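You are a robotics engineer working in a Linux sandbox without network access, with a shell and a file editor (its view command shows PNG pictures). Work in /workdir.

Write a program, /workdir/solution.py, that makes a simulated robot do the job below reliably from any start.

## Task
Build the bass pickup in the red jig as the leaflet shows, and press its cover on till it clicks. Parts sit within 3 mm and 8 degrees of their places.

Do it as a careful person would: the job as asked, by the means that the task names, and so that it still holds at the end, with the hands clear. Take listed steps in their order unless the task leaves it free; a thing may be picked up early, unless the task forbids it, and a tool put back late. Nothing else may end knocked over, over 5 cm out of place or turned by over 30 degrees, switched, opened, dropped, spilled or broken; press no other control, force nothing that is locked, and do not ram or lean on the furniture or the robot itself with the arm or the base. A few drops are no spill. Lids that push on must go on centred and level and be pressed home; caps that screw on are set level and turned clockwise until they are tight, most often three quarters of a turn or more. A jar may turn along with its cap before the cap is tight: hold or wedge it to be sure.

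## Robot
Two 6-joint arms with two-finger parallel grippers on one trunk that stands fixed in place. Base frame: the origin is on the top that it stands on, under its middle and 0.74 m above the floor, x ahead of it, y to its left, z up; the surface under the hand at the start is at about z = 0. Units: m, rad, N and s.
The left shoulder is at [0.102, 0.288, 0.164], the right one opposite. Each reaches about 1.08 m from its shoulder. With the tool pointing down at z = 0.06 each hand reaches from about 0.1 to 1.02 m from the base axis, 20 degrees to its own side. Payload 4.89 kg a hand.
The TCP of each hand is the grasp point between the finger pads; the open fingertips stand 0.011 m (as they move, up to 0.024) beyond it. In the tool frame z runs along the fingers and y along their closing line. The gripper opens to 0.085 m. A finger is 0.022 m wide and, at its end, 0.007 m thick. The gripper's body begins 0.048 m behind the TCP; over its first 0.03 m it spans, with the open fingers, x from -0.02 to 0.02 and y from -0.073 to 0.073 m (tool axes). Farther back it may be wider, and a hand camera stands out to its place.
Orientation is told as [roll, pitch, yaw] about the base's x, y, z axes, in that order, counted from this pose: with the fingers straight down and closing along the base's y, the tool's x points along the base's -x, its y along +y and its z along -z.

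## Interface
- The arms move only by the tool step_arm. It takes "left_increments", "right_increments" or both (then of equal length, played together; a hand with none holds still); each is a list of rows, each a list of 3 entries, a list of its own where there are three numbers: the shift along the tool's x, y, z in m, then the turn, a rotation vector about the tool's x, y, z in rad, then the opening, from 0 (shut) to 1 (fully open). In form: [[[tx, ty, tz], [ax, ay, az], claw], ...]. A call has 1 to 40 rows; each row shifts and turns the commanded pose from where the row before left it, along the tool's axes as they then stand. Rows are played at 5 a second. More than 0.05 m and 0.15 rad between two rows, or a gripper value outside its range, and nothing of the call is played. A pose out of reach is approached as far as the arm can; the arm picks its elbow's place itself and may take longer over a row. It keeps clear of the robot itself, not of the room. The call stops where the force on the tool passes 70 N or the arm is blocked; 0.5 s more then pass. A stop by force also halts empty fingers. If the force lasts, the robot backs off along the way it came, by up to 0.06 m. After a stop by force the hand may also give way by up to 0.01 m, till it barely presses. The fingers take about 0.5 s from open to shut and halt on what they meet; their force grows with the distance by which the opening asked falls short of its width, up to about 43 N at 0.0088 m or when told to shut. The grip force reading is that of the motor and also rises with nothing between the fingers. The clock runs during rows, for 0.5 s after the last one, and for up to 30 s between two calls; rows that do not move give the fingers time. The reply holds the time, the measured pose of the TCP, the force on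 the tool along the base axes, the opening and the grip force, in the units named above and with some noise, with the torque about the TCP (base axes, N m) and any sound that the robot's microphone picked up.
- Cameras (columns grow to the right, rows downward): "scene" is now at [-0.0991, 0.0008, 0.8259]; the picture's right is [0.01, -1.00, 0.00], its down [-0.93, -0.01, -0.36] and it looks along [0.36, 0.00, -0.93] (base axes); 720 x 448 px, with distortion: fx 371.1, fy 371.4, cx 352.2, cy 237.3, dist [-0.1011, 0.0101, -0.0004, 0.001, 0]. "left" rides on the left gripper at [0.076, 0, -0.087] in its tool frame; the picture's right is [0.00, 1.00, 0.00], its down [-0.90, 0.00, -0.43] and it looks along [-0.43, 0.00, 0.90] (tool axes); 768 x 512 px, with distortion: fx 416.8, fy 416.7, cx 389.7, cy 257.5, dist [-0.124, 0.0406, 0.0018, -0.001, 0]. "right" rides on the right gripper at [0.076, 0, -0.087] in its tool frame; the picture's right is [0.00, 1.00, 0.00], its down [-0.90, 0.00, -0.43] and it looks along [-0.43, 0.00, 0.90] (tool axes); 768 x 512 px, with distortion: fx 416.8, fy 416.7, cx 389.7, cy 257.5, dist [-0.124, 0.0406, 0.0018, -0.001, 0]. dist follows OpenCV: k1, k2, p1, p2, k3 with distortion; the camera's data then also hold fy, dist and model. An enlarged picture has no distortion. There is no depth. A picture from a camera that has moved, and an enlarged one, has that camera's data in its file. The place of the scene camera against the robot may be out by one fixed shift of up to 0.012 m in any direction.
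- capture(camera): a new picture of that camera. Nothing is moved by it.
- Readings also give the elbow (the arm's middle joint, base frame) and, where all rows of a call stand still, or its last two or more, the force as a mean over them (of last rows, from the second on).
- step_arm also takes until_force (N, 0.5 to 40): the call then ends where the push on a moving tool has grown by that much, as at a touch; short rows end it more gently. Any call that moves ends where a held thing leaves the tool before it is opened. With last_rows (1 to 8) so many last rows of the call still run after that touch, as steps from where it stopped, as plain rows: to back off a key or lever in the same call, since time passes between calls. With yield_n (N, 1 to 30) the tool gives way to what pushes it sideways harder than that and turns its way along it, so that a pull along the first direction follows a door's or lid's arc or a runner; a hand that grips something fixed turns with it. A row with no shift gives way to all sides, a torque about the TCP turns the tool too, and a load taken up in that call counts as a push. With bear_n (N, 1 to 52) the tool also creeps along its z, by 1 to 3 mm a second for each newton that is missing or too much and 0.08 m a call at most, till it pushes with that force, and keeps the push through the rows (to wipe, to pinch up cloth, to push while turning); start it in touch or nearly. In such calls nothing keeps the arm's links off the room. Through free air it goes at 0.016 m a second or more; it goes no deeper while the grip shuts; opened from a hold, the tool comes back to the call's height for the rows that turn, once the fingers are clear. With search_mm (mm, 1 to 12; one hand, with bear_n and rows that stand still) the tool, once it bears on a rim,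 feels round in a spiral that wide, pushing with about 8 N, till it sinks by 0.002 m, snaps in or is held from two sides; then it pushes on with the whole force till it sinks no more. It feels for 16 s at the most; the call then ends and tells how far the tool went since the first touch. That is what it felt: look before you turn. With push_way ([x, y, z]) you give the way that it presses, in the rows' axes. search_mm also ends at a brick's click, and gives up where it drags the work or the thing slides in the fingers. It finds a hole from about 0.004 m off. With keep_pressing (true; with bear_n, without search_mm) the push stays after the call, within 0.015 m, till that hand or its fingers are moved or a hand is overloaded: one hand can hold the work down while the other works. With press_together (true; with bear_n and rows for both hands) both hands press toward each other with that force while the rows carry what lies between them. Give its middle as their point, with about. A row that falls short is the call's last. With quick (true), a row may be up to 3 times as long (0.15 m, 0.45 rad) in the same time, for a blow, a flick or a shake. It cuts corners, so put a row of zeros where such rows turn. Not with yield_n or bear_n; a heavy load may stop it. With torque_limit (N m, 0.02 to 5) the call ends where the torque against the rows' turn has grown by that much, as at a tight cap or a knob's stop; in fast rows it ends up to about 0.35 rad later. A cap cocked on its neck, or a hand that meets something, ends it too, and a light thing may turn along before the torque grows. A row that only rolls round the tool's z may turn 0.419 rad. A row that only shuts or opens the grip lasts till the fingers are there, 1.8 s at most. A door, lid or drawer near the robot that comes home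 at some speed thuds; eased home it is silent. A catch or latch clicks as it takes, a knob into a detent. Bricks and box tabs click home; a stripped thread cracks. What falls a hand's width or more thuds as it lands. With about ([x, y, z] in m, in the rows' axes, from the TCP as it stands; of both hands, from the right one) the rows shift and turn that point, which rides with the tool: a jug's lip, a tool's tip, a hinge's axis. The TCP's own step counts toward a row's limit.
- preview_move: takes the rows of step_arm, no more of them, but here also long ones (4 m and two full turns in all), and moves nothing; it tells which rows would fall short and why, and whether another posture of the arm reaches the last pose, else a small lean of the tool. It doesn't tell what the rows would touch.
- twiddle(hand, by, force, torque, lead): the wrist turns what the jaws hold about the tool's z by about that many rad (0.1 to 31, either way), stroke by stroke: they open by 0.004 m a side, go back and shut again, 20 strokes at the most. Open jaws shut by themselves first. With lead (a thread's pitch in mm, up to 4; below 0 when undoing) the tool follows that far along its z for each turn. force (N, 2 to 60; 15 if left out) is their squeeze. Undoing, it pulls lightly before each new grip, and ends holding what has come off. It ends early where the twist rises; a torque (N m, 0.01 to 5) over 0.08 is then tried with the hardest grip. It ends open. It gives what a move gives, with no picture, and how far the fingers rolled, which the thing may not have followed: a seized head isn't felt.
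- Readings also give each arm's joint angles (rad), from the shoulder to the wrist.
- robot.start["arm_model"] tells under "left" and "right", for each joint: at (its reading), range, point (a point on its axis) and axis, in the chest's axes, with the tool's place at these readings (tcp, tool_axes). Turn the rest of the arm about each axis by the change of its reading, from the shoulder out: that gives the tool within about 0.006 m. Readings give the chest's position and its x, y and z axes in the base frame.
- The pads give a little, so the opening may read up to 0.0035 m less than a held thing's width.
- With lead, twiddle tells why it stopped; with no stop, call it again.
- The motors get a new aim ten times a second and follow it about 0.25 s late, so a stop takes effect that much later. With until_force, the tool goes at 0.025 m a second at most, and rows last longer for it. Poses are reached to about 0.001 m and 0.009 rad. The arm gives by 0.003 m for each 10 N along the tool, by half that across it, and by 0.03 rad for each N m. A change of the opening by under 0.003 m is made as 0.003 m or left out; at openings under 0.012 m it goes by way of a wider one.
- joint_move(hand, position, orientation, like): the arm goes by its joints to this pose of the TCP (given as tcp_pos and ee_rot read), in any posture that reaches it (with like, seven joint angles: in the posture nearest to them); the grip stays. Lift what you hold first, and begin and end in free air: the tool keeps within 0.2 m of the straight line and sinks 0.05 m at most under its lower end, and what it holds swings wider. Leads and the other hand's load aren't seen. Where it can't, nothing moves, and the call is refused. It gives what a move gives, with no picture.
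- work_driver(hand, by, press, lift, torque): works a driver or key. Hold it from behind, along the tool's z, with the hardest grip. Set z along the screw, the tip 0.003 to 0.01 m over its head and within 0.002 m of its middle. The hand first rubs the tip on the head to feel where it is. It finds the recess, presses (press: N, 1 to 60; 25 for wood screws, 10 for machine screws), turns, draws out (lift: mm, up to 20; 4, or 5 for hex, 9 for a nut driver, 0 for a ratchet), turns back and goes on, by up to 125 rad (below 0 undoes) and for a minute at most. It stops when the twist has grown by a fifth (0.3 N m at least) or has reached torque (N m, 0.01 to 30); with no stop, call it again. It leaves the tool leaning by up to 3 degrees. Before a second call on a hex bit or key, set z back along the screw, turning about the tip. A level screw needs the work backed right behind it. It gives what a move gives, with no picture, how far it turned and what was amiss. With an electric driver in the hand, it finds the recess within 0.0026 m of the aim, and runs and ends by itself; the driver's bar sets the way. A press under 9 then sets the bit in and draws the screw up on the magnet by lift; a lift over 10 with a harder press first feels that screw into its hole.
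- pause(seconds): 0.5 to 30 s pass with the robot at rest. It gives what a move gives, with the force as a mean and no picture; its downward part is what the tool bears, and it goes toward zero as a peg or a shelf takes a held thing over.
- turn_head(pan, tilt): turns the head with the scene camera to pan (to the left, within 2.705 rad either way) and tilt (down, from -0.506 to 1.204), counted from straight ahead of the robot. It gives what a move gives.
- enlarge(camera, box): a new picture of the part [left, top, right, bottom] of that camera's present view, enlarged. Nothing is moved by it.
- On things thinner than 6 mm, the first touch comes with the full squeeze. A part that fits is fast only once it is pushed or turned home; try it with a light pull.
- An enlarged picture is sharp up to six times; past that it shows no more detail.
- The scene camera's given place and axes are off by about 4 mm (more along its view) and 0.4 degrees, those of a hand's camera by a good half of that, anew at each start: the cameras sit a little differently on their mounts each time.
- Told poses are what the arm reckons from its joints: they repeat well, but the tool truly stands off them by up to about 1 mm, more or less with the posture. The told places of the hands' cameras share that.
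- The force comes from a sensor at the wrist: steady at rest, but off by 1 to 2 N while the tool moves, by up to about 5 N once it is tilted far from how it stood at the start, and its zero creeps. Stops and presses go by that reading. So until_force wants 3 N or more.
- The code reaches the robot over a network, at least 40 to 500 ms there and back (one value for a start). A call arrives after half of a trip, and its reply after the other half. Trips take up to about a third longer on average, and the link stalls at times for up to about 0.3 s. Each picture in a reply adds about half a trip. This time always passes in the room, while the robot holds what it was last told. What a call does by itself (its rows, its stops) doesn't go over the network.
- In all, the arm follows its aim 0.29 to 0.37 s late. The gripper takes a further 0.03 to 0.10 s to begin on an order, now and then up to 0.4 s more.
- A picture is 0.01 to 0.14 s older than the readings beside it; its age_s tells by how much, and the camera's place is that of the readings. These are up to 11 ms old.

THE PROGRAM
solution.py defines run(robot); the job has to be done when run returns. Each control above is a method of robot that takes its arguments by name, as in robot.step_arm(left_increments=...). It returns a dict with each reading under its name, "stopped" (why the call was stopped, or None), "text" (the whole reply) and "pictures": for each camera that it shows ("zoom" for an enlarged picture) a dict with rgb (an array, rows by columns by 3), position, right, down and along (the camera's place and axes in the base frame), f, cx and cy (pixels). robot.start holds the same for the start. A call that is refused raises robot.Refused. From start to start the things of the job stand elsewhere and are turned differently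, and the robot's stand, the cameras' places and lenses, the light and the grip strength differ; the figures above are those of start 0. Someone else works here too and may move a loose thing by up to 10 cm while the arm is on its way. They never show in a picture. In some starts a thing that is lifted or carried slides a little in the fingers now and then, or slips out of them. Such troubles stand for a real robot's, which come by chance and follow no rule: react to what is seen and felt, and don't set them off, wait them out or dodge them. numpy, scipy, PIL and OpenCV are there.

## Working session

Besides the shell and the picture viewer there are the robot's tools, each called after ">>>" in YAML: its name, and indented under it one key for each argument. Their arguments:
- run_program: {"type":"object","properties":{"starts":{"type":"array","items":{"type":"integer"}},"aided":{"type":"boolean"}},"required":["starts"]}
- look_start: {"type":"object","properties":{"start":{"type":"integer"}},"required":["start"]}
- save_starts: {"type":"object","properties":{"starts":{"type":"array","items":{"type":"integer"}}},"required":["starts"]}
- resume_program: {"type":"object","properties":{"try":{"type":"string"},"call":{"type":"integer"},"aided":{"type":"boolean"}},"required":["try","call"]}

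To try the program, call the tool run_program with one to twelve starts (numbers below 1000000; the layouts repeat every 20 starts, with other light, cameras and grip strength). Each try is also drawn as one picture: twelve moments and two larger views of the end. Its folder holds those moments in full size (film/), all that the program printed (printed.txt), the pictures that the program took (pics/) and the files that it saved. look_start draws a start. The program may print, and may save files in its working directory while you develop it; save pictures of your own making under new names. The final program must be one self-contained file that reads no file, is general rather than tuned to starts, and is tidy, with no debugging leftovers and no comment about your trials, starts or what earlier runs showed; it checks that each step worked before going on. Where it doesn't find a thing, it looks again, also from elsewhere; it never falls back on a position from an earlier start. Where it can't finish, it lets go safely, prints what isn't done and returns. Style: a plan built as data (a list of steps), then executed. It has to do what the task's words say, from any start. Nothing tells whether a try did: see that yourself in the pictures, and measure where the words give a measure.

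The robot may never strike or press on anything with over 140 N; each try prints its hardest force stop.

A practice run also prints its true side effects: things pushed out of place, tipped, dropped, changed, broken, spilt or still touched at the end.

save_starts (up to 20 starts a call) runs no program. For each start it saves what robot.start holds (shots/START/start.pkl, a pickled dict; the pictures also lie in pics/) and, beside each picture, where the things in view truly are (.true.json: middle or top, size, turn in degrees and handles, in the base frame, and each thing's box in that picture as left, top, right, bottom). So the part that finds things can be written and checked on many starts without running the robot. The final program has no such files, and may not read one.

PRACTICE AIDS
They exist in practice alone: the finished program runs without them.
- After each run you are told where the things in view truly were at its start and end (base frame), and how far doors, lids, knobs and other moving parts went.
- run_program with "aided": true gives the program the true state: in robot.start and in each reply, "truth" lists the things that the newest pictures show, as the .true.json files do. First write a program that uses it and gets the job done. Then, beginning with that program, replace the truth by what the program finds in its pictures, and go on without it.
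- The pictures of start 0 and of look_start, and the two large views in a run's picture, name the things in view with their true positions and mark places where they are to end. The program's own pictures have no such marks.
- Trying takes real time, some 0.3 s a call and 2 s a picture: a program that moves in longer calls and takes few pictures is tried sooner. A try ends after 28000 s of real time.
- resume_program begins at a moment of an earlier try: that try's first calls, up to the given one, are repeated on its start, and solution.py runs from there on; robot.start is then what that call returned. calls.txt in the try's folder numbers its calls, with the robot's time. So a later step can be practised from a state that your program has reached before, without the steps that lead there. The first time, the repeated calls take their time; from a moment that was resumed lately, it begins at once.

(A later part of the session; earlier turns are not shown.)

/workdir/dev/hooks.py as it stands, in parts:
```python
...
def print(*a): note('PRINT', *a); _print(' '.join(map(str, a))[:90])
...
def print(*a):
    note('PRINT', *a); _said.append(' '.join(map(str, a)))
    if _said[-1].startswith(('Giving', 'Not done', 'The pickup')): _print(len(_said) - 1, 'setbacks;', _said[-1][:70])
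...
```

>>> run_program:
  starts: [112,113,114,115,116,117,118,119,120,124,127,130]
  aided: false

```text
start 112: the program ran to its end; ended at 931 s after 490 calls; force stops 0; side effects: none; picture: runs/036_start112/film.png
truly, at the start (base frame, m): brass baseplate middle [0.325, 0.215, 0.027], turned -90.0 degrees; maple spacer middle [0.242, 0.265, 0.02], turned -90.0 degrees; maple spacer middle [0.242, 0.22, 0.02], turned -90.0 degrees; alnico bar middle [0.24, 0.15, 0.02], turned -90.0 degrees; wound coil middle [0.436, -0.168, 0.015], turned -156.0 degrees; wound coil middle [0.384, -0.108, 0.015], turned -176.0 degrees; pole piece middle [0.163, -0.103, 0.011], turned -128.0 degrees; pole piece middle [0.246, -0.031, 0.02], turned 147.0 degrees; pole piece middle [0.13, -0.153, 0.011], turned -29.0 degrees; pole piece middle [0.189, -0.199, 0.011], turned 51.0 degrees; pole piece middle [0.139, -0.055, 0.011], turned -70.0 degrees; pole piece middle [0.159, -0.025, 0.011], turned -89.0 degrees; pole piece middle [0.277, -0.176, 0.02], turned 87.0 degrees; pole piece middle [0.295, -0.215, 0.02], turned -75.0 degrees; pickup cover middle [0.414, 0.2, 0.02], turned 93.0 degrees; pickup leaflet middle [0.576, 0.098, 0.133], turned -90.0 degrees
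truly, at the end (base frame, m): brass baseplate middle [0.331, 0.039, 0.03], turned -90.0 degrees; wound coil middle [0.319, 0.039, 0.035], turned -90.0 degrees; wound coil middle [0.343, 0.039, 0.035], turned -90.0 degrees; pole piece middle [0.343, 0.068, 0.034], turned -138.0 degrees; pole piece middle [0.343, 0.048, 0.034], turned 143.0 degrees; pole piece middle [0.319, 0.01, 0.034], turned -28.0 degrees; pole piece middle [0.32, 0.029, 0.034], turned 46.0 degrees; pole piece middle [0.343, 0.03, 0.034], turned -76.0 degrees; pole piece middle [0.343, 0.01, 0.034], turned -88.0 degrees; pole piece middle [0.319, 0.048, 0.034], turned 127.0 degrees; pole piece middle [0.319, 0.067, 0.034], turned -30.0 degrees; pickup cover middle [0.331, 0.039, 0.034], turned 90.0 degrees; orange t-shirt middle [0.479, 0.482, 0.037], its own corners (two of the hem, then the upper outer ends) [[0.488, 0.566, 0.002], [0.505, 0.474, 0.002], [0.378, 0.465, 0.001], [0.553, 0.54, 0.001]], the middle of its top edge [0.416, 0.387, 0.002], 17% lying open; yellow duster middle [0.432, -0.408, 0.022], its own corners [[0.554, -0.389, 0.021], [0.492, -0.415, 0.0], [0.324, -0.393, 0.002], [0.299, -0.414, 0.025]], 20% lying open
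The pickup is built and its cover has clicked home.

start 113: the program ran to its end; ended at 1119 s after 540 calls; force stops 0; side effects: none; picture: runs/036_start113/film.png
truly, at the start (base frame, m): brass baseplate middle [0.225, 0.215, 0.027], turned -90.0 degrees; maple spacer middle [0.142, 0.265, 0.02], turned -90.0 degrees; maple spacer middle [0.142, 0.22, 0.02], turned -90.0 degrees; alnico bar middle [0.14, 0.15, 0.02], turned -90.0 degrees; wound coil middle [0.352, 0.058, 0.012], turned 85.0 degrees; wound coil middle [0.26, -0.135, 0.015], turned -90.0 degrees; pole piece middle [0.179, -0.243, 0.011], turned 46.0 degrees; pole piece middle [0.147, -0.244, 0.011], turned 152.0 degrees; pole piece middle [0.094, -0.236, 0.011], turned 167.0 degrees; pickup cover middle [0.312, 0.215, 0.02], turned -90.0 degrees; pickup leaflet middle [0.475, 0.09, 0.133], turned -90.0 degrees; yellow duster middle [0.332, -0.408, 0.022], its own corners [[0.454, -0.389, 0.021], [0.392, -0.415, 0.0], [0.224, -0.393, 0.002], [0.199, -0.414, 0.025]], 20% lying open; orange t-shirt middle [0.379, 0.482, 0.037], its own corners (two of the hem, then the upper outer ends) [[0.388, 0.566, 0.002], [0.405, 0.474, 0.002], [0.278, 0.465, 0.001], [0.453, 0.54, 0.001]], the middle of its top edge [0.316, 0.387, 0.002], 17% lying open
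truly, at the end (base frame, m): brass baseplate middle [0.231, 0.04, 0.03], turned -90.0 degrees; wound coil middle [0.243, 0.04, 0.035], turned 90.0 degrees; wound coil middle [0.219, 0.04, 0.035], turned -91.0 degrees; pole piece middle [0.219, 0.069, 0.034], turned -66.0 degrees; pole piece middle [0.243, 0.031, 0.034], turned 106.0 degrees; pole piece middle [0.243, 0.068, 0.034], turned -61.0 degrees; pole piece middle [0.219, 0.012, 0.034], turned 90.0 degrees; pole piece middle [0.243, 0.011, 0.034], turned 15.0 degrees; pole piece middle [0.219, 0.05, 0.034], turned -76.0 degrees; pole piece middle [0.219, 0.031, 0.034], turned -162.0 degrees; pole piece middle [0.243, 0.049, 0.034], turned 165.0 degrees; pickup cover middle [0.231, 0.04, 0.034], turned -90.0 degrees; orange t-shirt middle [0.379, 0.482, 0.037], its own corners (two of the hem, then the upper outer ends) [[0.388, 0.566, 0.002], [0.405, 0.474, 0.002], [0.278, 0.465, 0.001], [0.453, 0.54, 0.001]], the middle of its top edge [0.316, 0.387, 0.002], 17% lying open; yellow duster middle [0.332, -0.408, 0.022], its own corners [[0.454, -0.389, 0.021], [0.392, -0.415, 0.0], [0.224, -0.393, 0.002], [0.199, -0.414, 0.025]], 20% lying open
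The pickup is built and its cover has clicked home.

start 114: the program ran to its end; ended at 797 s after 504 calls; force stops 0; side effects: none; picture: runs/036_start114/film.png
truly, at the start (base frame, m): brass baseplate middle [0.325, 0.215, 0.027], turned -90.0 degrees; maple spacer middle [0.242, 0.265, 0.02], turned -90.0 degrees; maple spacer middle [0.242, 0.22, 0.02], turned -90.0 degrees; alnico bar middle [0.24, 0.15, 0.02], turned -90.0 degrees; wound coil middle [0.428, 0.036, 0.015], turned -119.0 degrees; wound coil middle [0.37, -0.093, 0.015], turned -116.0 degrees; pickup cover middle [0.412, 0.215, 0.02], turned -90.0 degrees; pickup leaflet middle [0.578, 0.112, 0.133], turned -90.0 degrees; yellow duster middle [0.432, -0.408, 0.022], its own corners [[0.554, -0.389, 0.021], [0.492, -0.414, 0.0], [0.324, -0.392, 0.002], [0.299, -0.414, 0.025]], 20% lying open; pickup jig middle [0.33, 0.04, 0.016], turned -90.0 degrees; pickup job board middle [0.33, 0.04, 0.009], turned -90.0 degrees; orange t-shirt middle [0.479, 0.483, 0.037], its own corners (two of the hem, then the upper outer ends) [[0.488, 0.566, 0.002], [0.505, 0.475, 0.002], [0.377, 0.465, 0.001], [0.553, 0.54, 0.001]], the middle of its top edge [0.415, 0.387, 0.002], 17% lying open
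truly, at the end (base frame, m): brass baseplate middle [0.331, 0.039, 0.03], turned -90.0 degrees; wound coil middle [0.318, 0.039, 0.035], turned -90.0 degrees; wound coil middle [0.342, 0.039, 0.035], turned -90.0 degrees; pole piece middle [0.319, 0.068, 0.034], turned 103.0 degrees; pole piece middle [0.318, 0.029, 0.034], turned 76.0 degrees; pole piece middle [0.342, 0.011, 0.034], turned -14.0 degrees; pole piece middle [0.318, 0.049, 0.034], turned 179.0 degrees; pole piece middle [0.341, 0.068, 0.034], turned -134.0 degrees; pole piece middle [0.342, 0.03, 0.034], turned -168.0 degrees; pole piece middle [0.342, 0.048, 0.034], turned -39.0 degrees; pole piece middle [0.318, 0.01, 0.034], turned 59.0 degrees; pickup cover middle [0.331, 0.039, 0.034], turned -89.0 degrees; orange t-shirt middle [0.479, 0.483, 0.037], its own corners (two of the hem, then the upper outer ends) [[0.488, 0.566, 0.002], [0.505, 0.475, 0.002], [0.377, 0.465, 0.001], [0.553, 0.54, 0.001]], the middle of its top edge [0.415, 0.387, 0.002], 17% lying open; yellow duster middle [0.432, -0.408, 0.022], its own corners [[0.554, -0.389, 0.021], [0.492, -0.414, 0.0], [0.324, -0.392, 0.002], [0.299, -0.414, 0.025]], 20% lying open
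The pickup is built and its cover has clicked home.

start 115: the program ran to its end; ended at 1276 s after 608 calls; force stops 0; side effects: none; picture: runs/036_start115/film.png
truly, at the start (base frame, m): brass baseplate middle [0.424, -0.002, 0.019], turned 100.0 degrees; maple spacer middle [0.242, 0.165, 0.02], turned -90.0 degrees; maple spacer middle [0.242, 0.12, 0.02], turned -90.0 degrees; alnico bar middle [0.24, 0.05, 0.02], turned -90.0 degrees; wound coil middle [0.412, -0.208, 0.015], turned -98.0 degrees; wound coil middle [0.36, -0.235, 0.015], turned -90.0 degrees; pole piece middle [0.138, -0.12, 0.011], turned -94.0 degrees; pole piece middle [0.128, -0.195, 0.011], turned -87.0 degrees; pole piece middle [0.218, -0.341, 0.005], turned 180.0 degrees; pole piece middle [0.275, -0.364, 0.011], turned -151.0 degrees; pole piece middle [0.168, -0.096, 0.011], turned -174.0 degrees; pole piece middle [0.234, -0.142, 0.02], turned -175.0 degrees; pole piece middle [0.232, -0.42, 0.011], turned -177.0 degrees; pole piece middle [0.276, -0.284, 0.02], turned -146.0 degrees; pickup cover middle [0.379, 0.118, 0.02], turned -93.0 degrees; pickup leaflet middle [0.575, -0.01, 0.133], turned -90.0 degrees
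truly, at the end (base frame, m): brass baseplate middle [0.332, -0.062, 0.03], turned 90.0 degrees; wound coil middle [0.344, -0.062, 0.035], turned -90.0 degrees; wound coil middle [0.32, -0.062, 0.035], turned -90.0 degrees; pole piece middle [0.344, -0.072, 0.034], turned -105.0 degrees; pole piece middle [0.343, -0.052, 0.034], turned -82.0 degrees; pole piece middle [0.344, -0.034, 0.034], turned -179.0 degrees; pole piece middle [0.32, -0.072, 0.034], turned -109.0 degrees; pole piece middle [0.319, -0.09, 0.034], turned -165.0 degrees; pole piece middle [0.32, -0.034, 0.034], turned -170.0 degrees; pole piece middle [0.344, -0.09, 0.034], turned -82.0 degrees; pole piece middle [0.319, -0.052, 0.034], turned -95.0 degrees; pickup cover middle [0.332, -0.062, 0.034], turned -90.0 degrees; yellow duster middle [0.432, -0.508, 0.022], its own corners [[0.554, -0.489, 0.021], [0.492, -0.514, 0.0], [0.324, -0.492, 0.002], [0.299, -0.514, 0.025]], 20% lying open; orange t-shirt middle [0.479, 0.383, 0.037], its own corners (two of the hem, then the upper outer ends) [[0.488, 0.466, 0.002], [0.505, 0.375, 0.002], [0.377, 0.365, 0.001], [0.553, 0.44, 0.001]], the middle of its top edge [0.415, 0.287, 0.002], 17% lying open
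baseplate into the jig: the baseplate does not enter
baseplate into the jig: the baseplate slipped out
pole piece 2 into the front coil: the pole piece slipped out
The pickup is built and its cover has clicked home.

start 116: the program ran to its end; ended at 1036 s after 547 calls; force stops 0; side effects: none; picture: runs/036_start116/film.png
truly, at the start (base frame, m): brass baseplate middle [0.325, 0.215, 0.027], turned -90.0 degrees; maple spacer middle [0.242, 0.265, 0.02], turned -90.0 degrees; maple spacer middle [0.242, 0.22, 0.02], turned -90.0 degrees; alnico bar middle [0.24, 0.15, 0.02], turned -90.0 degrees; wound coil middle [0.415, -0.135, 0.015], turned -90.0 degrees; wound coil middle [0.333, -0.164, 0.015], turned -95.0 degrees; pole piece middle [0.202, -0.216, 0.005], turned -88.0 degrees; pickup cover middle [0.412, 0.215, 0.02], turned -90.0 degrees; pickup leaflet middle [0.572, 0.127, 0.133], turned -87.0 degrees; yellow duster middle [0.432, -0.408, 0.022], its own corners [[0.554, -0.389, 0.021], [0.492, -0.415, 0.0], [0.324, -0.393, 0.002], [0.299, -0.414, 0.025]], 20% lying open; pickup jig middle [0.33, 0.04, 0.016], turned -90.0 degrees; pickup job board middle [0.33, 0.04, 0.009], turned -90.0 degrees; orange t-shirt middle [0.479, 0.482, 0.037], its own corners (two of the hem, then the upper outer ends) [[0.488, 0.566, 0.002], [0.505, 0.474, 0.002], [0.378, 0.465, 0.001], [0.553, 0.54, 0.001]], the middle of its top edge [0.416, 0.387, 0.002], 17% lying open
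truly, at the end (base frame, m): brass baseplate middle [0.331, 0.039, 0.03], turned -90.0 degrees; wound coil middle [0.32, 0.039, 0.035], turned -90.0 degrees; wound coil middle [0.344, 0.039, 0.035], turned -90.0 degrees; pole piece middle [0.344, 0.03, 0.034], turned 165.0 degrees; pole piece middle [0.32, 0.029, 0.034], turned 13.0 degrees; pole piece middle [0.343, 0.049, 0.034], turned -45.0 degrees; pole piece middle [0.344, 0.068, 0.034], turned 1.0 degrees; pole piece middle [0.32, 0.067, 0.034], turned 118.0 degrees; pole piece middle [0.344, 0.011, 0.034], turned -75.0 degrees; pole piece middle [0.32, 0.011, 0.034], turned 75.0 degrees; pole piece middle [0.32, 0.048, 0.034], turned 131.0 degrees; pickup cover middle [0.331, 0.039, 0.034], turned -90.0 degrees; orange t-shirt middle [0.479, 0.482, 0.037], its own corners (two of the hem, then the upper outer ends) [[0.488, 0.566, 0.002], [0.505, 0.474, 0.002], [0.378, 0.465, 0.001], [0.553, 0.54, 0.001]], the middle of its top edge [0.416, 0.387, 0.002], 17% lying open; yellow duster middle [0.432, -0.408, 0.022], its own corners [[0.554, -0.389, 0.021], [0.492, -0.415, 0.0], [0.324, -0.393, 0.002], [0.299, -0.414, 0.025]], 20% lying open
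front coil onto its pins: the fingers met something on their way to the coil
The pickup is built and its cover has clicked home.

start 117: the program ran to its end; ended at 819 s after 491 calls; force stops 0; side effects: none; picture: runs/036_start117/film.png
truly, at the start (base frame, m): brass baseplate middle [0.325, 0.215, 0.027], turned -90.0 degrees; maple spacer middle [0.242, 0.265, 0.02], turned -90.0 degrees; maple spacer middle [0.242, 0.22, 0.02], turned -90.0 degrees; alnico bar middle [0.24, 0.15, 0.02], turned -90.0 degrees; wound coil middle [0.417, -0.063, 0.015], turned 80.0 degrees; wound coil middle [0.353, -0.174, 0.015], turned -137.0 degrees; pole piece middle [0.275, -0.249, 0.011], turned -179.0 degrees; pole piece middle [0.185, -0.209, 0.011], turned -156.0 degrees; pole piece middle [0.072, -0.172, 0.011], turned -64.0 degrees; pole piece middle [0.138, -0.187, 0.011], turned -99.0 degrees; pickup cover middle [0.412, 0.215, 0.02], turned -90.0 degrees; pickup leaflet middle [0.573, 0.111, 0.133], turned -88.0 degrees; yellow duster middle [0.432, -0.408, 0.022], its own corners [[0.554, -0.389, 0.021], [0.492, -0.415, 0.0], [0.324, -0.393, 0.002], [0.299, -0.414, 0.025]], 20% lying open; orange t-shirt middle [0.479, 0.482, 0.037], its own corners (two of the hem, then the upper outer ends) [[0.488, 0.566, 0.002], [0.505, 0.474, 0.002], [0.378, 0.465, 0.001], [0.553, 0.54, 0.001]], the middle of its top edge [0.416, 0.387, 0.002], 17% lying open
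truly, at the end (base frame, m): brass baseplate middle [0.331, 0.039, 0.03], turned -90.0 degrees; wound coil middle [0.343, 0.038, 0.035], turned 90.0 degrees; wound coil middle [0.319, 0.038, 0.035], turned -90.0 degrees; pole piece middle [0.343, 0.067, 0.034], turned -77.0 degrees; pole piece middle [0.343, 0.048, 0.034], turned 14.0 degrees; pole piece middle [0.319, 0.009, 0.034], turned -132.0 degrees; pole piece middle [0.343, 0.01, 0.034], turned -166.0 degrees; pole piece middle [0.343, 0.029, 0.034], turned 133.0 degrees; pole piece middle [0.319, 0.067, 0.034], turned -45.0 degrees; pole piece middle [0.319, 0.047, 0.034], turned -70.0 degrees; pole piece middle [0.319, 0.029, 0.034], turned -101.0 degrees; pickup cover middle [0.331, 0.039, 0.034], turned -90.0 degrees; orange t-shirt middle [0.479, 0.482, 0.037], its own corners (two of the hem, then the upper outer ends) [[0.488, 0.566, 0.002], [0.505, 0.474, 0.002], [0.378, 0.465, 0.001], [0.553, 0.54, 0.001]], the middle of its top edge [0.416, 0.387, 0.002], 17% lying open; yellow duster middle [0.432, -0.408, 0.022], its own corners [[0.554, -0.389, 0.021], [0.492, -0.415, 0.0], [0.324, -0.393, 0.002], [0.299, -0.414, 0.025]], 20% lying open
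The pickup is built and its cover has clicked home.

start 118: the program ran to its end; ended at 817 s after 495 calls; force stops 0; side effects: none; picture: runs/036_start118/film.png
truly, at the start (base frame, m): brass baseplate middle [0.325, 0.165, 0.027], turned -90.0 degrees; maple spacer middle [0.242, 0.215, 0.02], turned -90.0 degrees; maple spacer middle [0.242, 0.17, 0.02], turned -90.0 degrees; alnico bar middle [0.24, 0.1, 0.02], turned -90.0 degrees; wound coil middle [0.424, -0.097, 0.015], turned 116.0 degrees; wound coil middle [0.389, -0.224, 0.015], turned -112.0 degrees; pickup cover middle [0.408, 0.178, 0.02], turned -94.0 degrees; pickup leaflet middle [0.573, 0.031, 0.133], turned -91.0 degrees; yellow duster middle [0.432, -0.458, 0.022], its own corners [[0.554, -0.439, 0.021], [0.492, -0.464, 0.0], [0.324, -0.442, 0.002], [0.299, -0.464, 0.025]], 20% lying open; pickup jig middle [0.33, -0.01, 0.016], turned -90.0 degrees; pickup job board middle [0.33, -0.01, 0.009], turned -90.0 degrees; orange t-shirt middle [0.479, 0.433, 0.037], its own corners (two of the hem, then the upper outer ends) [[0.488, 0.516, 0.002], [0.505, 0.425, 0.002], [0.377, 0.415, 0.001], [0.553, 0.49, 0.001]], the middle of its top edge [0.415, 0.337, 0.002], 17% lying open
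truly, at the end (base frame, m): brass baseplate middle [0.332, -0.011, 0.03], turned -90.0 degrees; wound coil middle [0.32, -0.011, 0.035], turned 90.0 degrees; wound coil middle [0.343, -0.011, 0.035], turned -90.0 degrees; pole piece middle [0.319, -0.021, 0.034], turned -76.0 degrees; pole piece middle [0.344, 0.017, 0.034], turned -45.0 degrees; pole piece middle [0.32, 0.017, 0.034], turned 29.0 degrees; pole piece middle [0.319, -0.002, 0.034], turned 120.0 degrees; pole piece middle [0.344, -0.002, 0.034], turned 122.0 degrees; pole piece middle [0.319, -0.04, 0.034], turned -136.0 degrees; pole piece middle [0.343, -0.04, 0.034], turned -150.0 degrees; pole piece middle [0.344, -0.021, 0.034], turned 104.0 degrees; pickup cover middle [0.332, -0.011, 0.034], turned -90.0 degrees; yellow duster middle [0.432, -0.458, 0.022], its own corners [[0.554, -0.439, 0.021], [0.492, -0.464, 0.0], [0.324, -0.442, 0.002], [0.299, -0.464, 0.025]], 20% lying open; orange t-shirt middle [0.479, 0.433, 0.037], its own corners (two of the hem, then the upper outer ends) [[0.488, 0.516, 0.002], [0.505, 0.425, 0.002], [0.377, 0.415, 0.001], [0.553, 0.49, 0.001]], the middle of its top edge [0.415, 0.337, 0.002], 17% lying open
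The pickup is built and its cover has clicked home.

start 119: the program ran to its end; ended at 875 s after 518 calls; force stops 0; side effects: none; picture: runs/036_start119/film.png
truly, at the start (base frame, m): brass baseplate middle [0.275, 0.165, 0.027], turned -90.0 degrees; maple spacer middle [0.192, 0.215, 0.02], turned -90.0 degrees; maple spacer middle [0.192, 0.17, 0.02], turned -90.0 degrees; alnico bar middle [0.19, 0.1, 0.02], turned -90.0 degrees; wound coil middle [0.422, -0.203, 0.012], turned -5.0 degrees; wound coil middle [0.309, -0.148, 0.015], turned -108.0 degrees; pickup cover middle [0.362, 0.165, 0.02], turned -90.0 degrees; pickup leaflet middle [0.543, 0.074, 0.133], turned -94.0 degrees; yellow duster middle [0.382, -0.458, 0.022], its own corners [[0.504, -0.439, 0.021], [0.442, -0.465, 0.0], [0.274, -0.443, 0.002], [0.249, -0.464, 0.025]], 20% lying open; pickup jig middle [0.28, -0.01, 0.016], turned -90.0 degrees; pickup job board middle [0.28, -0.01, 0.009], turned -90.0 degrees
truly, at the end (base frame, m): brass baseplate middle [0.28, -0.01, 0.03], turned -90.0 degrees; wound coil middle [0.292, -0.01, 0.035], turned 90.0 degrees; wound coil middle [0.268, -0.01, 0.035], turned -90.0 degrees; pole piece middle [0.269, -0.038, 0.034], turned 135.0 degrees; pole piece middle [0.292, -0.039, 0.034], turned 35.0 degrees; pole piece middle [0.268, -0.019, 0.034], turned 28.0 degrees; pole piece middle [0.292, 0.019, 0.034], turned 143.0 degrees; pole piece middle [0.292, 0.0, 0.034], turned -73.0 degrees; pole piece middle [0.269, 0.019, 0.034], turned 147.0 degrees; pole piece middle [0.268, 0.0, 0.034], turned -91.0 degrees; pole piece middle [0.292, -0.019, 0.034], turned -75.0 degrees; pickup cover middle [0.28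, -0.01, 0.034], turned -90.0 degrees; orange t-shirt middle [0.429, 0.432, 0.037], its own corners (two of the hem, then the upper outer ends) [[0.438, 0.516, 0.002], [0.455, 0.424, 0.002], [0.328, 0.415, 0.001], [0.503, 0.49, 0.001]], the middle of its top edge [0.366, 0.337, 0.002], 17% lying open; yellow duster middle [0.382, -0.458, 0.022], its own corners [[0.504, -0.439, 0.021], [0.442, -0.465, 0.0], [0.274, -0.443, 0.002], [0.249, -0.464, 0.025]], 20% lying open
The pickup is built and its cover has clicked home.

start 120: the program ran to its end; ended at 1233 s after 563 calls; force stops 0; side effects: none; picture: runs/036_start120/film.png
truly, at the start (base frame, m): brass baseplate middle [0.285, 0.233, 0.027], turned -87.0 degrees; maple spacer middle [0.192, 0.27, 0.02], turned -90.0 degrees; alnico bar middle [0.19, 0.2, 0.02], turned -90.0 degrees; wound coil middle [0.402, -0.11, 0.012], turned 89.0 degrees; wound coil middle [0.31, -0.085, 0.015], turned -90.0 degrees; pole piece middle [0.153, 0.01, 0.005], turned 89.0 degrees; pole piece middle [0.163, -0.258, 0.011], turned 66.0 degrees; pickup cover middle [0.362, 0.265, 0.02], turned -90.0 degrees; orange t-shirt middle [0.429, 0.532, 0.037], its own corners (two of the hem, then the upper outer ends) [[0.438, 0.616, 0.002], [0.455, 0.524, 0.002], [0.328, 0.515, 0.001], [0.503, 0.59, 0.001]], the middle of its top edge [0.366, 0.437, 0.002], 17% lying open; pickup leaflet middle [0.525, 0.14, 0.133], turned -90.0 degrees; yellow duster middle [0.382, -0.358, 0.022], its own corners [[0.504, -0.339, 0.021], [0.442, -0.365, 0.0], [0.274, -0.343, 0.002], [0.249, -0.364, 0.025]], 20% lying open; pickup jig middle [0.28, 0.09, 0.016], turned -90.0 degrees; pickup job board middle [0.28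, 0.09, 0.009], turned -90.0 degrees
truly, at the end (base frame, m): brass baseplate middle [0.281, 0.088, 0.03], turned -90.0 degrees; wound coil middle [0.293, 0.088, 0.035], turned 90.0 degrees; wound coil middle [0.27, 0.088, 0.035], turned -90.0 degrees; pole piece middle [0.27, 0.06, 0.034], turned 160.0 degrees; pole piece middle [0.27, 0.097, 0.034], turned -142.0 degrees; pole piece middle [0.293, 0.097, 0.034], turned 110.0 degrees; pole piece middle [0.269, 0.079, 0.034], turned -15.0 degrees; pole piece middle [0.293, 0.116, 0.034], turned -105.0 degrees; pole piece middle [0.27, 0.116, 0.034], turned 50.0 degrees; pole piece middle [0.294, 0.078, 0.034], turned -135.0 degrees; pole piece middle [0.294, 0.06, 0.034], turned 122.0 degrees; pickup cover middle [0.281, 0.088, 0.034], turned -90.0 degrees; orange t-shirt middle [0.429, 0.532, 0.037], its own corners (two of the hem, then the upper outer ends) [[0.438, 0.616, 0.002], [0.455, 0.524, 0.002], [0.328, 0.515, 0.001], [0.503, 0.59, 0.001]], the middle of its top edge [0.366, 0.437, 0.002], 17% lying open; yellow duster middle [0.382, -0.358, 0.022], its own corners [[0.504, -0.339, 0.021], [0.442, -0.365, 0.0], [0.274, -0.343, 0.002], [0.249, -0.364, 0.025]], 20% lying open
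The pickup is built and its cover has clicked home.

start 124: the program ran to its end; ended at 1065 s after 606 calls; force stops 0; side effects: none; picture: runs/036_start124/film.png
truly, at the start (base frame, m): brass baseplate middle [0.325, 0.215, 0.027], turned -90.0 degrees; maple spacer middle [0.242, 0.265, 0.02], turned -90.0 degrees; maple spacer middle [0.242, 0.22, 0.02], turned -90.0 degrees; alnico bar middle [0.24, 0.15, 0.02], turned -90.0 degrees; wound coil middle [0.458, -0.18, 0.011], turned -103.0 degrees; wound coil middle [0.36, -0.135, 0.015], turned -90.0 degrees; pole piece middle [0.249, -0.256, 0.011], turned 161.0 degrees; pole piece middle [0.222, -0.27, 0.011], turned -12.0 degrees; pole piece middle [0.271, -0.232, 0.005], turned 180.0 degrees; pickup cover middle [0.412, 0.215, 0.02], turned -90.0 degrees; pickup leaflet middle [0.593, 0.171, 0.133], turned -91.0 degrees; yellow duster middle [0.432, -0.408, 0.022], its own corners [[0.554, -0.389, 0.021], [0.492, -0.415, 0.0], [0.324, -0.393, 0.002], [0.299, -0.414, 0.025]], 20% lying open; pickup jig middle [0.33, 0.04, 0.016], turned -90.0 degrees; orange t-shirt middle [0.479, 0.482, 0.037], its own corners (two of the hem, then the upper outer ends) [[0.488, 0.566, 0.002], [0.505, 0.474, 0.002], [0.378, 0.465, 0.001], [0.553, 0.54, 0.001]], the middle of its top edge [0.416, 0.387, 0.002], 17% lying open; pickup job board middle [0.33, 0.04, 0.009], turned -90.0 degrees
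truly, at the end (base frame, m): brass baseplate middle [0.331, 0.039, 0.03], turned -90.0 degrees; wound coil middle [0.343, 0.039, 0.035], turned -90.0 degrees; wound coil middle [0.32, 0.039, 0.035], turned -90.0 degrees; pole piece middle [0.343, 0.029, 0.034], turned -43.0 degrees; pole piece middle [0.343, 0.01, 0.034], turned 58.0 degrees; pole piece middle [0.319, 0.01, 0.034], turned 80.0 degrees; pole piece middle [0.32, 0.048, 0.034], turned -151.0 degrees; pole piece middle [0.343, 0.048, 0.034], turned -135.0 degrees; pole piece middle [0.32, 0.067, 0.034], turned 150.0 degrees; pole piece middle [0.319, 0.029, 0.034], turned 31.0 degrees; pole piece middle [0.343, 0.067, 0.034], turned 89.0 degrees; pickup cover middle [0.331, 0.039, 0.034], turned -90.0 degrees; orange t-shirt middle [0.479, 0.482, 0.037], its own corners (two of the hem, then the upper outer ends) [[0.488, 0.566, 0.002], [0.505, 0.474, 0.002], [0.378, 0.465, 0.001], [0.553, 0.54, 0.001]], the middle of its top edge [0.416, 0.387, 0.002], 17% lying open; yellow duster middle [0.432, -0.408, 0.022], its own corners [[0.554, -0.389, 0.021], [0.492, -0.415, 0.0], [0.324, -0.393, 0.002], [0.299, -0.414, 0.025]], 20% lying open
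pole piece 4 into the rear coil: the pole piece slipped out
The pickup is built and its cover has clicked home.

start 127: the program ran to its end; ended at 1245 s after 701 calls; force stops 0; side effects: none; picture: runs/036_start127/film.png
truly, at the start (base frame, m): brass baseplate middle [0.225, 0.265, 0.027], turned -90.0 degrees; alnico bar middle [0.14, 0.2, 0.02], turned -90.0 degrees; wound coil middle [0.353, -0.118, 0.014], turned 1.0 degrees; wound coil middle [0.258, -0.129, 0.015], turned 89.0 degrees; pole piece middle [0.077, -0.073, 0.011], turned 30.0 degrees; pole piece middle [0.183, -0.196, 0.011], turned 157.0 degrees; pole piece middle [0.117, -0.181, 0.005], turned 180.0 degrees; pole piece middle [0.161, 0.013, 0.02], turned 20.0 degrees; pole piece middle [0.147, 0.056, 0.02], turned -68.0 degrees; pole piece middle [0.152, -0.182, 0.005], turned -180.0 degrees; pole piece middle [0.128, -0.198, 0.011], turned 74.0 degrees; pickup cover middle [0.312, 0.249, 0.02], turned -114.0 degrees; orange t-shirt middle [0.379, 0.533, 0.037], its own corners (two of the hem, then the upper outer ends) [[0.388, 0.616, 0.002], [0.405, 0.525, 0.002], [0.277, 0.515, 0.001], [0.453, 0.59, 0.001]], the middle of its top edge [0.315, 0.437, 0.002], 17% lying open; pickup leaflet middle [0.479, 0.176, 0.133], turned -92.0 degrees
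truly, at the end (base frame, m): brass baseplate middle [0.231, 0.09, 0.03], turned -90.0 degrees; wound coil middle [0.243, 0.09, 0.035], turned 90.0 degrees; wound coil middle [0.219, 0.089, 0.035], turned 90.0 degrees; pole piece middle [0.243, 0.081, 0.034], turned -26.0 degrees; pole piece middle [0.243, 0.118, 0.034], turned 30.0 degrees; pole piece middle [0.219, 0.118, 0.034], turned -149.0 degrees; pole piece middle [0.243, 0.099, 0.034], turned -46.0 degrees; pole piece middle [0.219, 0.079, 0.034], turned 18.0 degrees; pole piece middle [0.219, 0.061, 0.034], turned -73.0 degrees; pole piece middle [0.243, 0.062, 0.034], turned 120.0 degrees; pole piece middle [0.22, 0.099, 0.034], turned 120.0 degrees; pickup cover middle [0.231, 0.09, 0.034], turned -89.0 degrees; orange t-shirt middle [0.379, 0.533, 0.037], its own corners (two of the hem, then the upper outer ends) [[0.388, 0.616, 0.002], [0.405, 0.525, 0.002], [0.277, 0.515, 0.001], [0.453, 0.59, 0.001]], the middle of its top edge [0.315, 0.437, 0.002], 17% lying open; yellow duster middle [0.332, -0.358, 0.022], its own corners [[0.454, -0.339, 0.021], [0.392, -0.364, 0.0], [0.224, -0.342, 0.002], [0.199, -0.364, 0.025]], 20% lying open; pickup leaflet middle [0.479, 0.176, 0.133], turned -92.0 degrees
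right spacer onto its pins: the spacer is not home
pole piece 4 into the front coil: the pole piece slipped out
The pickup is built and its cover has clicked home.

start 130: the program ran to its end; ended at 1026 s after 535 calls; force stops 0; side effects: none; picture: runs/036_start130/film.png
truly, at the start (base frame, m): brass baseplate middle [0.322, 0.16, 0.024], turned 175.0 degrees; maple spacer middle [0.242, 0.265, 0.02], turned -90.0 degrees; maple spacer middle [0.242, 0.22, 0.02], turned -90.0 degrees; alnico bar middle [0.24, 0.15, 0.02], turned -90.0 degrees; wound coil middle [0.415, -0.135, 0.015], turned -90.0 degrees; wound coil middle [0.332, -0.134, 0.015], turned -86.0 degrees; pole piece middle [0.177, 0.001, 0.011], turned -161.0 degrees; pole piece middle [0.206, -0.013, 0.011], turned 177.0 degrees; pole piece middle [0.169, -0.075, 0.011], turned -43.0 degrees; pickup cover middle [0.412, 0.215, 0.02], turned -90.0 degrees; pickup leaflet middle [0.58, 0.141, 0.133], turned -93.0 degrees; yellow duster middle [0.432, -0.408, 0.022], its own corners [[0.554, -0.389, 0.021], [0.492, -0.415, 0.0], [0.324, -0.393, 0.002], [0.299, -0.414, 0.025]], 20% lying open; orange t-shirt middle [0.479, 0.482, 0.037], its own corners (two of the hem, then the upper outer ends) [[0.488, 0.566, 0.002], [0.505, 0.474, 0.002], [0.378, 0.465, 0.001], [0.553, 0.54, 0.001]], the middle of its top edge [0.416, 0.387, 0.002], 17% lying open
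truly, at the end (base frame, m): brass baseplate middle [0.331, 0.04, 0.03], turned 90.0 degrees; wound coil middle [0.319, 0.04, 0.035], turned -90.0 degrees; wound coil middle [0.343, 0.04, 0.035], turned -90.0 degrees; pole piece middle [0.319, 0.031, 0.034], turned -165.0 degrees; pole piece middle [0.319, 0.012, 0.034], turned 172.0 degrees; pole piece middle [0.343, 0.03, 0.034], turned -61.0 degrees; pole piece middle [0.32, 0.05, 0.034], turned -76.0 degrees; pole piece middle [0.319, 0.069, 0.034], turned -162.0 degrees; pole piece middle [0.342, 0.011, 0.034], turned -46.0 degrees; pole piece middle [0.343, 0.068, 0.034], turned 49.0 degrees; pole piece middle [0.343, 0.05, 0.034], turned 127.0 degrees; pickup cover middle [0.331, 0.04, 0.034], turned -90.0 degrees; orange t-shirt middle [0.479, 0.482, 0.037], its own corners (two of the hem, then the upper outer ends) [[0.488, 0.566, 0.002], [0.505, 0.474, 0.002], [0.378, 0.465, 0.001], [0.553, 0.54, 0.001]], the middle of its top edge [0.416, 0.387, 0.002], 17% lying open; yellow duster middle [0.432, -0.408, 0.022], its own corners [[0.554, -0.389, 0.021], [0.492, -0.415, 0.0], [0.324, -0.393, 0.002], [0.299, -0.414, 0.025]], 20% lying open
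front coil onto its pins: the fingers met something on their way to the coil
The pickup is built and its cover has clicked home.
```

```bash
cd /workdir && cmp solution.py runs/036_start112/solution.py && python3 - <<'EOF'
import glob, os, cv2, numpy as np
def pairs(run):
    calls = [l.split() for l in open(run + '/calls.txt')]
    enl = [i for i, c in enumerate(calls) if c[3] == 'enlarge']
    pics = sorted(glob.glob(run + '/pics/*_zoom.png'), key=lambda p: int(os.path.basename(p).split('_')[0]))
    assert len(pics) == len(enl), (run, len(pics), len(enl))
    return [(pics[k], pics[k + 1], calls[enl[k]][0]) for k in range(len(enl) - 1) if enl[k + 1] == enl[k] + 1]
rows = []
for run in sorted(glob.glob('runs/036_*')):
    P = pairs(run); n = int(run.split('start')[1]); print(n, len(P))
    k = {115: 8, 127: 8}.get(n, 7)
    tiles = []
    for p, name in ((P[k][0], 'bar'), (P[-3][0], 'last pole'), (P[-1][0], 'cover')):
        im = cv2.resize(cv2.imread(p), (330, 220), interpolation=cv2.INTER_AREA)
        cv2.putText(im, f'{n} {name}', (4, 16), 0, 0.55, (0, 255, 255), 2); tiles.append(im)
    rows.append(np.hstack(tiles))
cv2.imwrite('dev/check_036.png', np.hstack([np.vstack(rows[:6]), np.vstack(rows[6:])]))
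EOF
```

```text
112 30
113 30
114 30
115 31
116 30
117 30
118 30
119 30
120 30
124 30
127 32
130 30
```

View /workdir/dev/check_036.png

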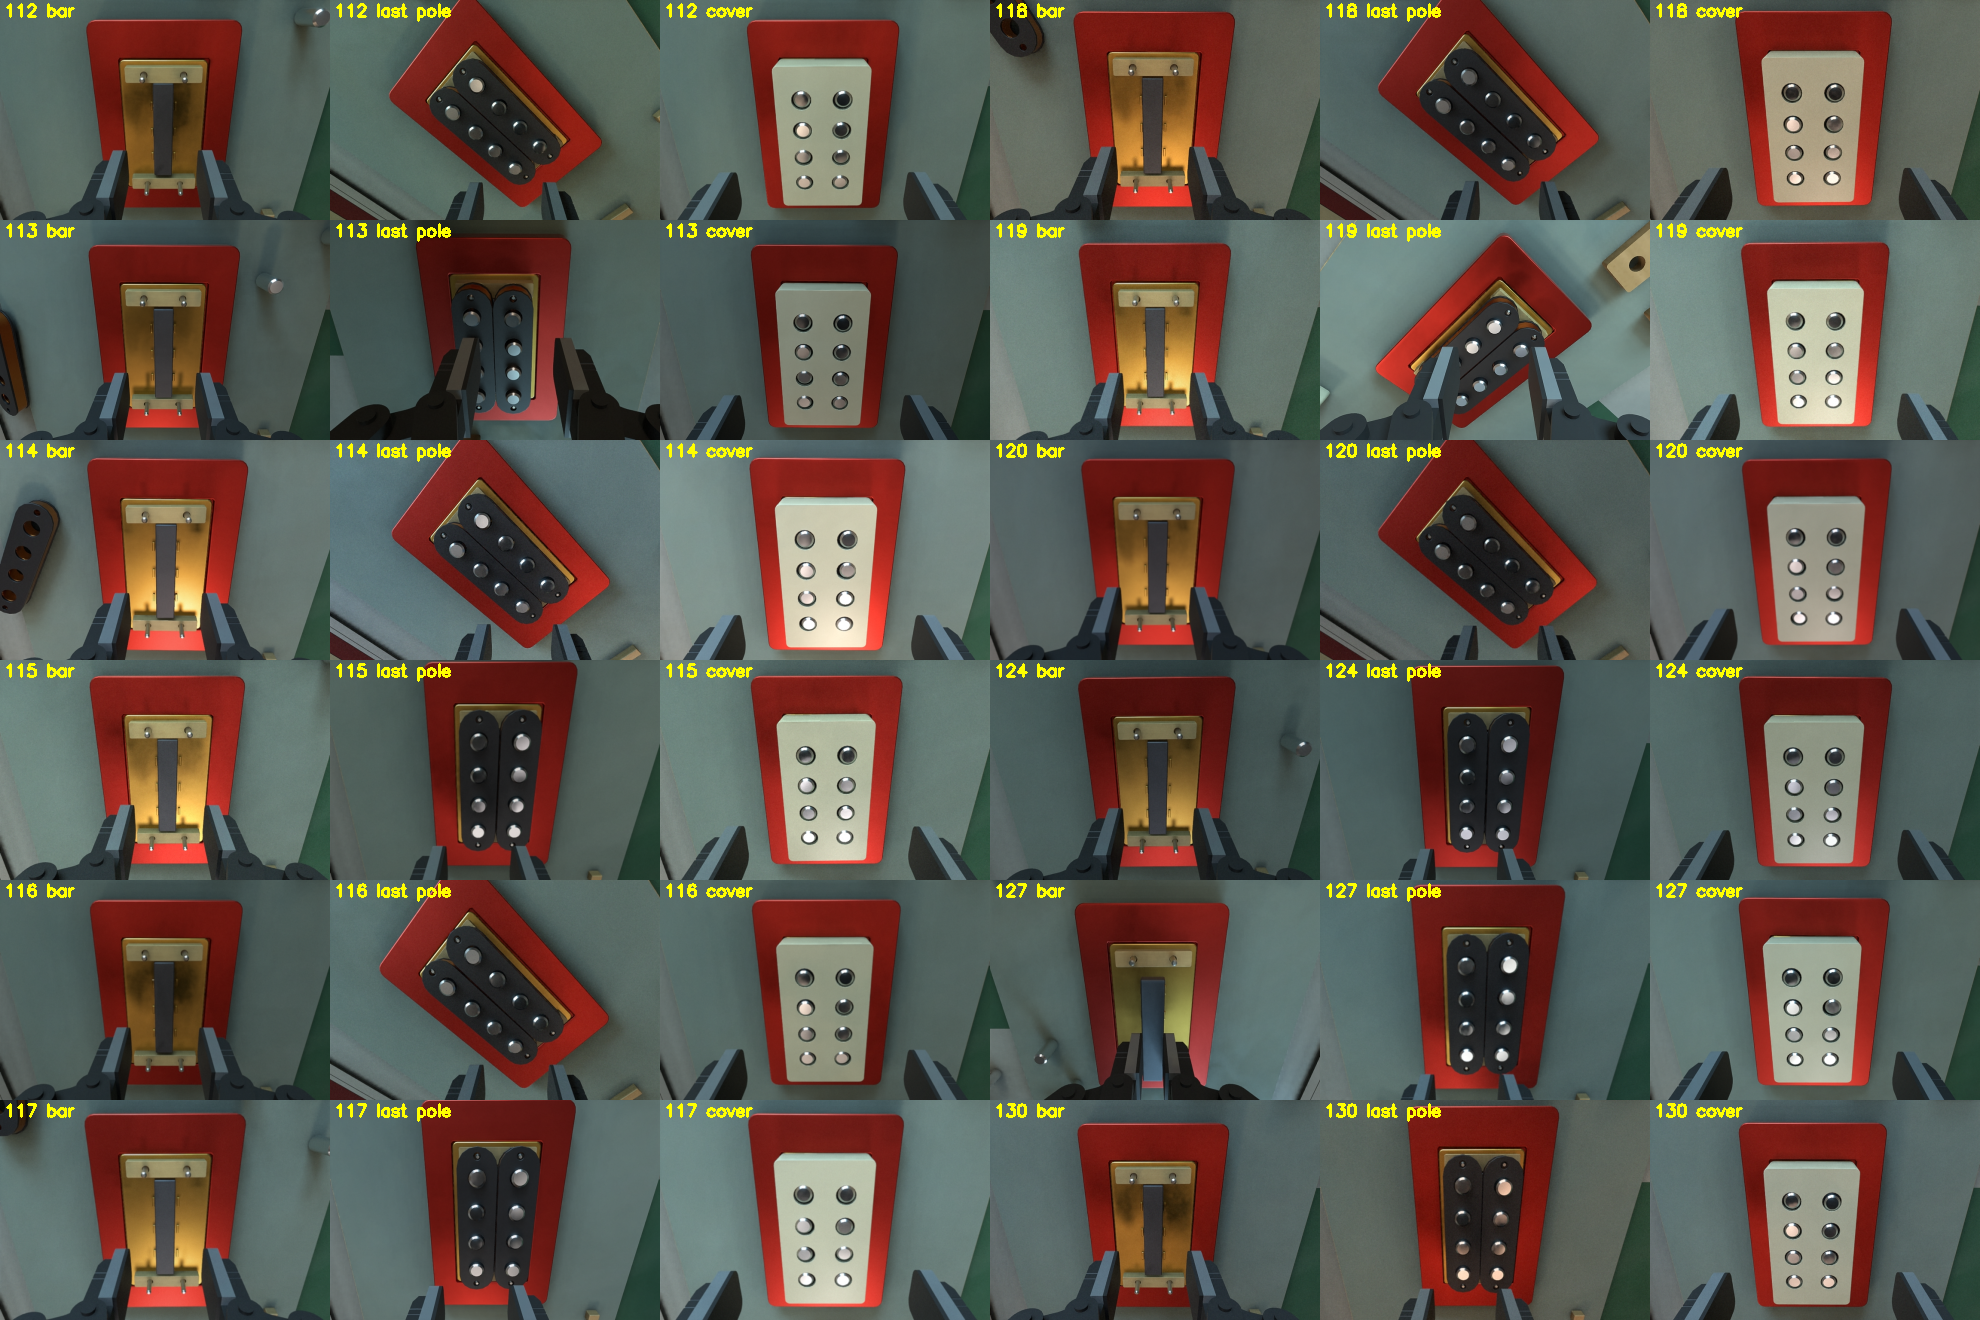

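```bash
cd /workdir && python3 - <<'EOF'
import glob, os, cv2, numpy as np
def pics_of(run):
    calls = [l.split() for l in open(run + '/calls.txt')]
    enl = [i for i, c in enumerate(calls) if c[3] == 'enlarge']
    pics = sorted(glob.glob(run + '/pics/*_zoom.png'), key=lambda p: int(os.path.basename(p).split('_')[0]))
    pairs = [k for k in range(len(enl) - 1) if enl[k + 1] == enl[k] + 1]
    return pics, pairs, [calls[e] for e in enl]
def sheet(run, ks):
    pics, pairs, calls = pics_of(run)
    out = []
    for k in ks(pairs):
        im = cv2.resize(cv2.imread(pics[k]), (330, 220), interpolation=cv2.INTER_AREA)
        cv2.putText(im, f'{run[-3:]} call {calls[k][0]} {calls[k][1]}s', (4, 16), 0, 0.55, (0, 255, 255), 2); out.append(im)
    while len(out) % 6: out.append(np.zeros_like(out[0]))
    return np.vstack([np.hstack(out[i:i + 6]) for i in range(0, len(out), 6)])
a = sheet('runs/036_start127', lambda p: list(range(p[4] - 1, p[9] + 2))[-24:])
b = sheet('runs/036_start115', lambda p: list(range(p[0] - 2, p[2] + 2))[:18])
cv2.imwrite('dev/check_036b.png', np.vstack([a, b])); print(a.shape, b.shape)
EOF
```

```text
(880, 1980, 3) (660, 1980, 3)
```

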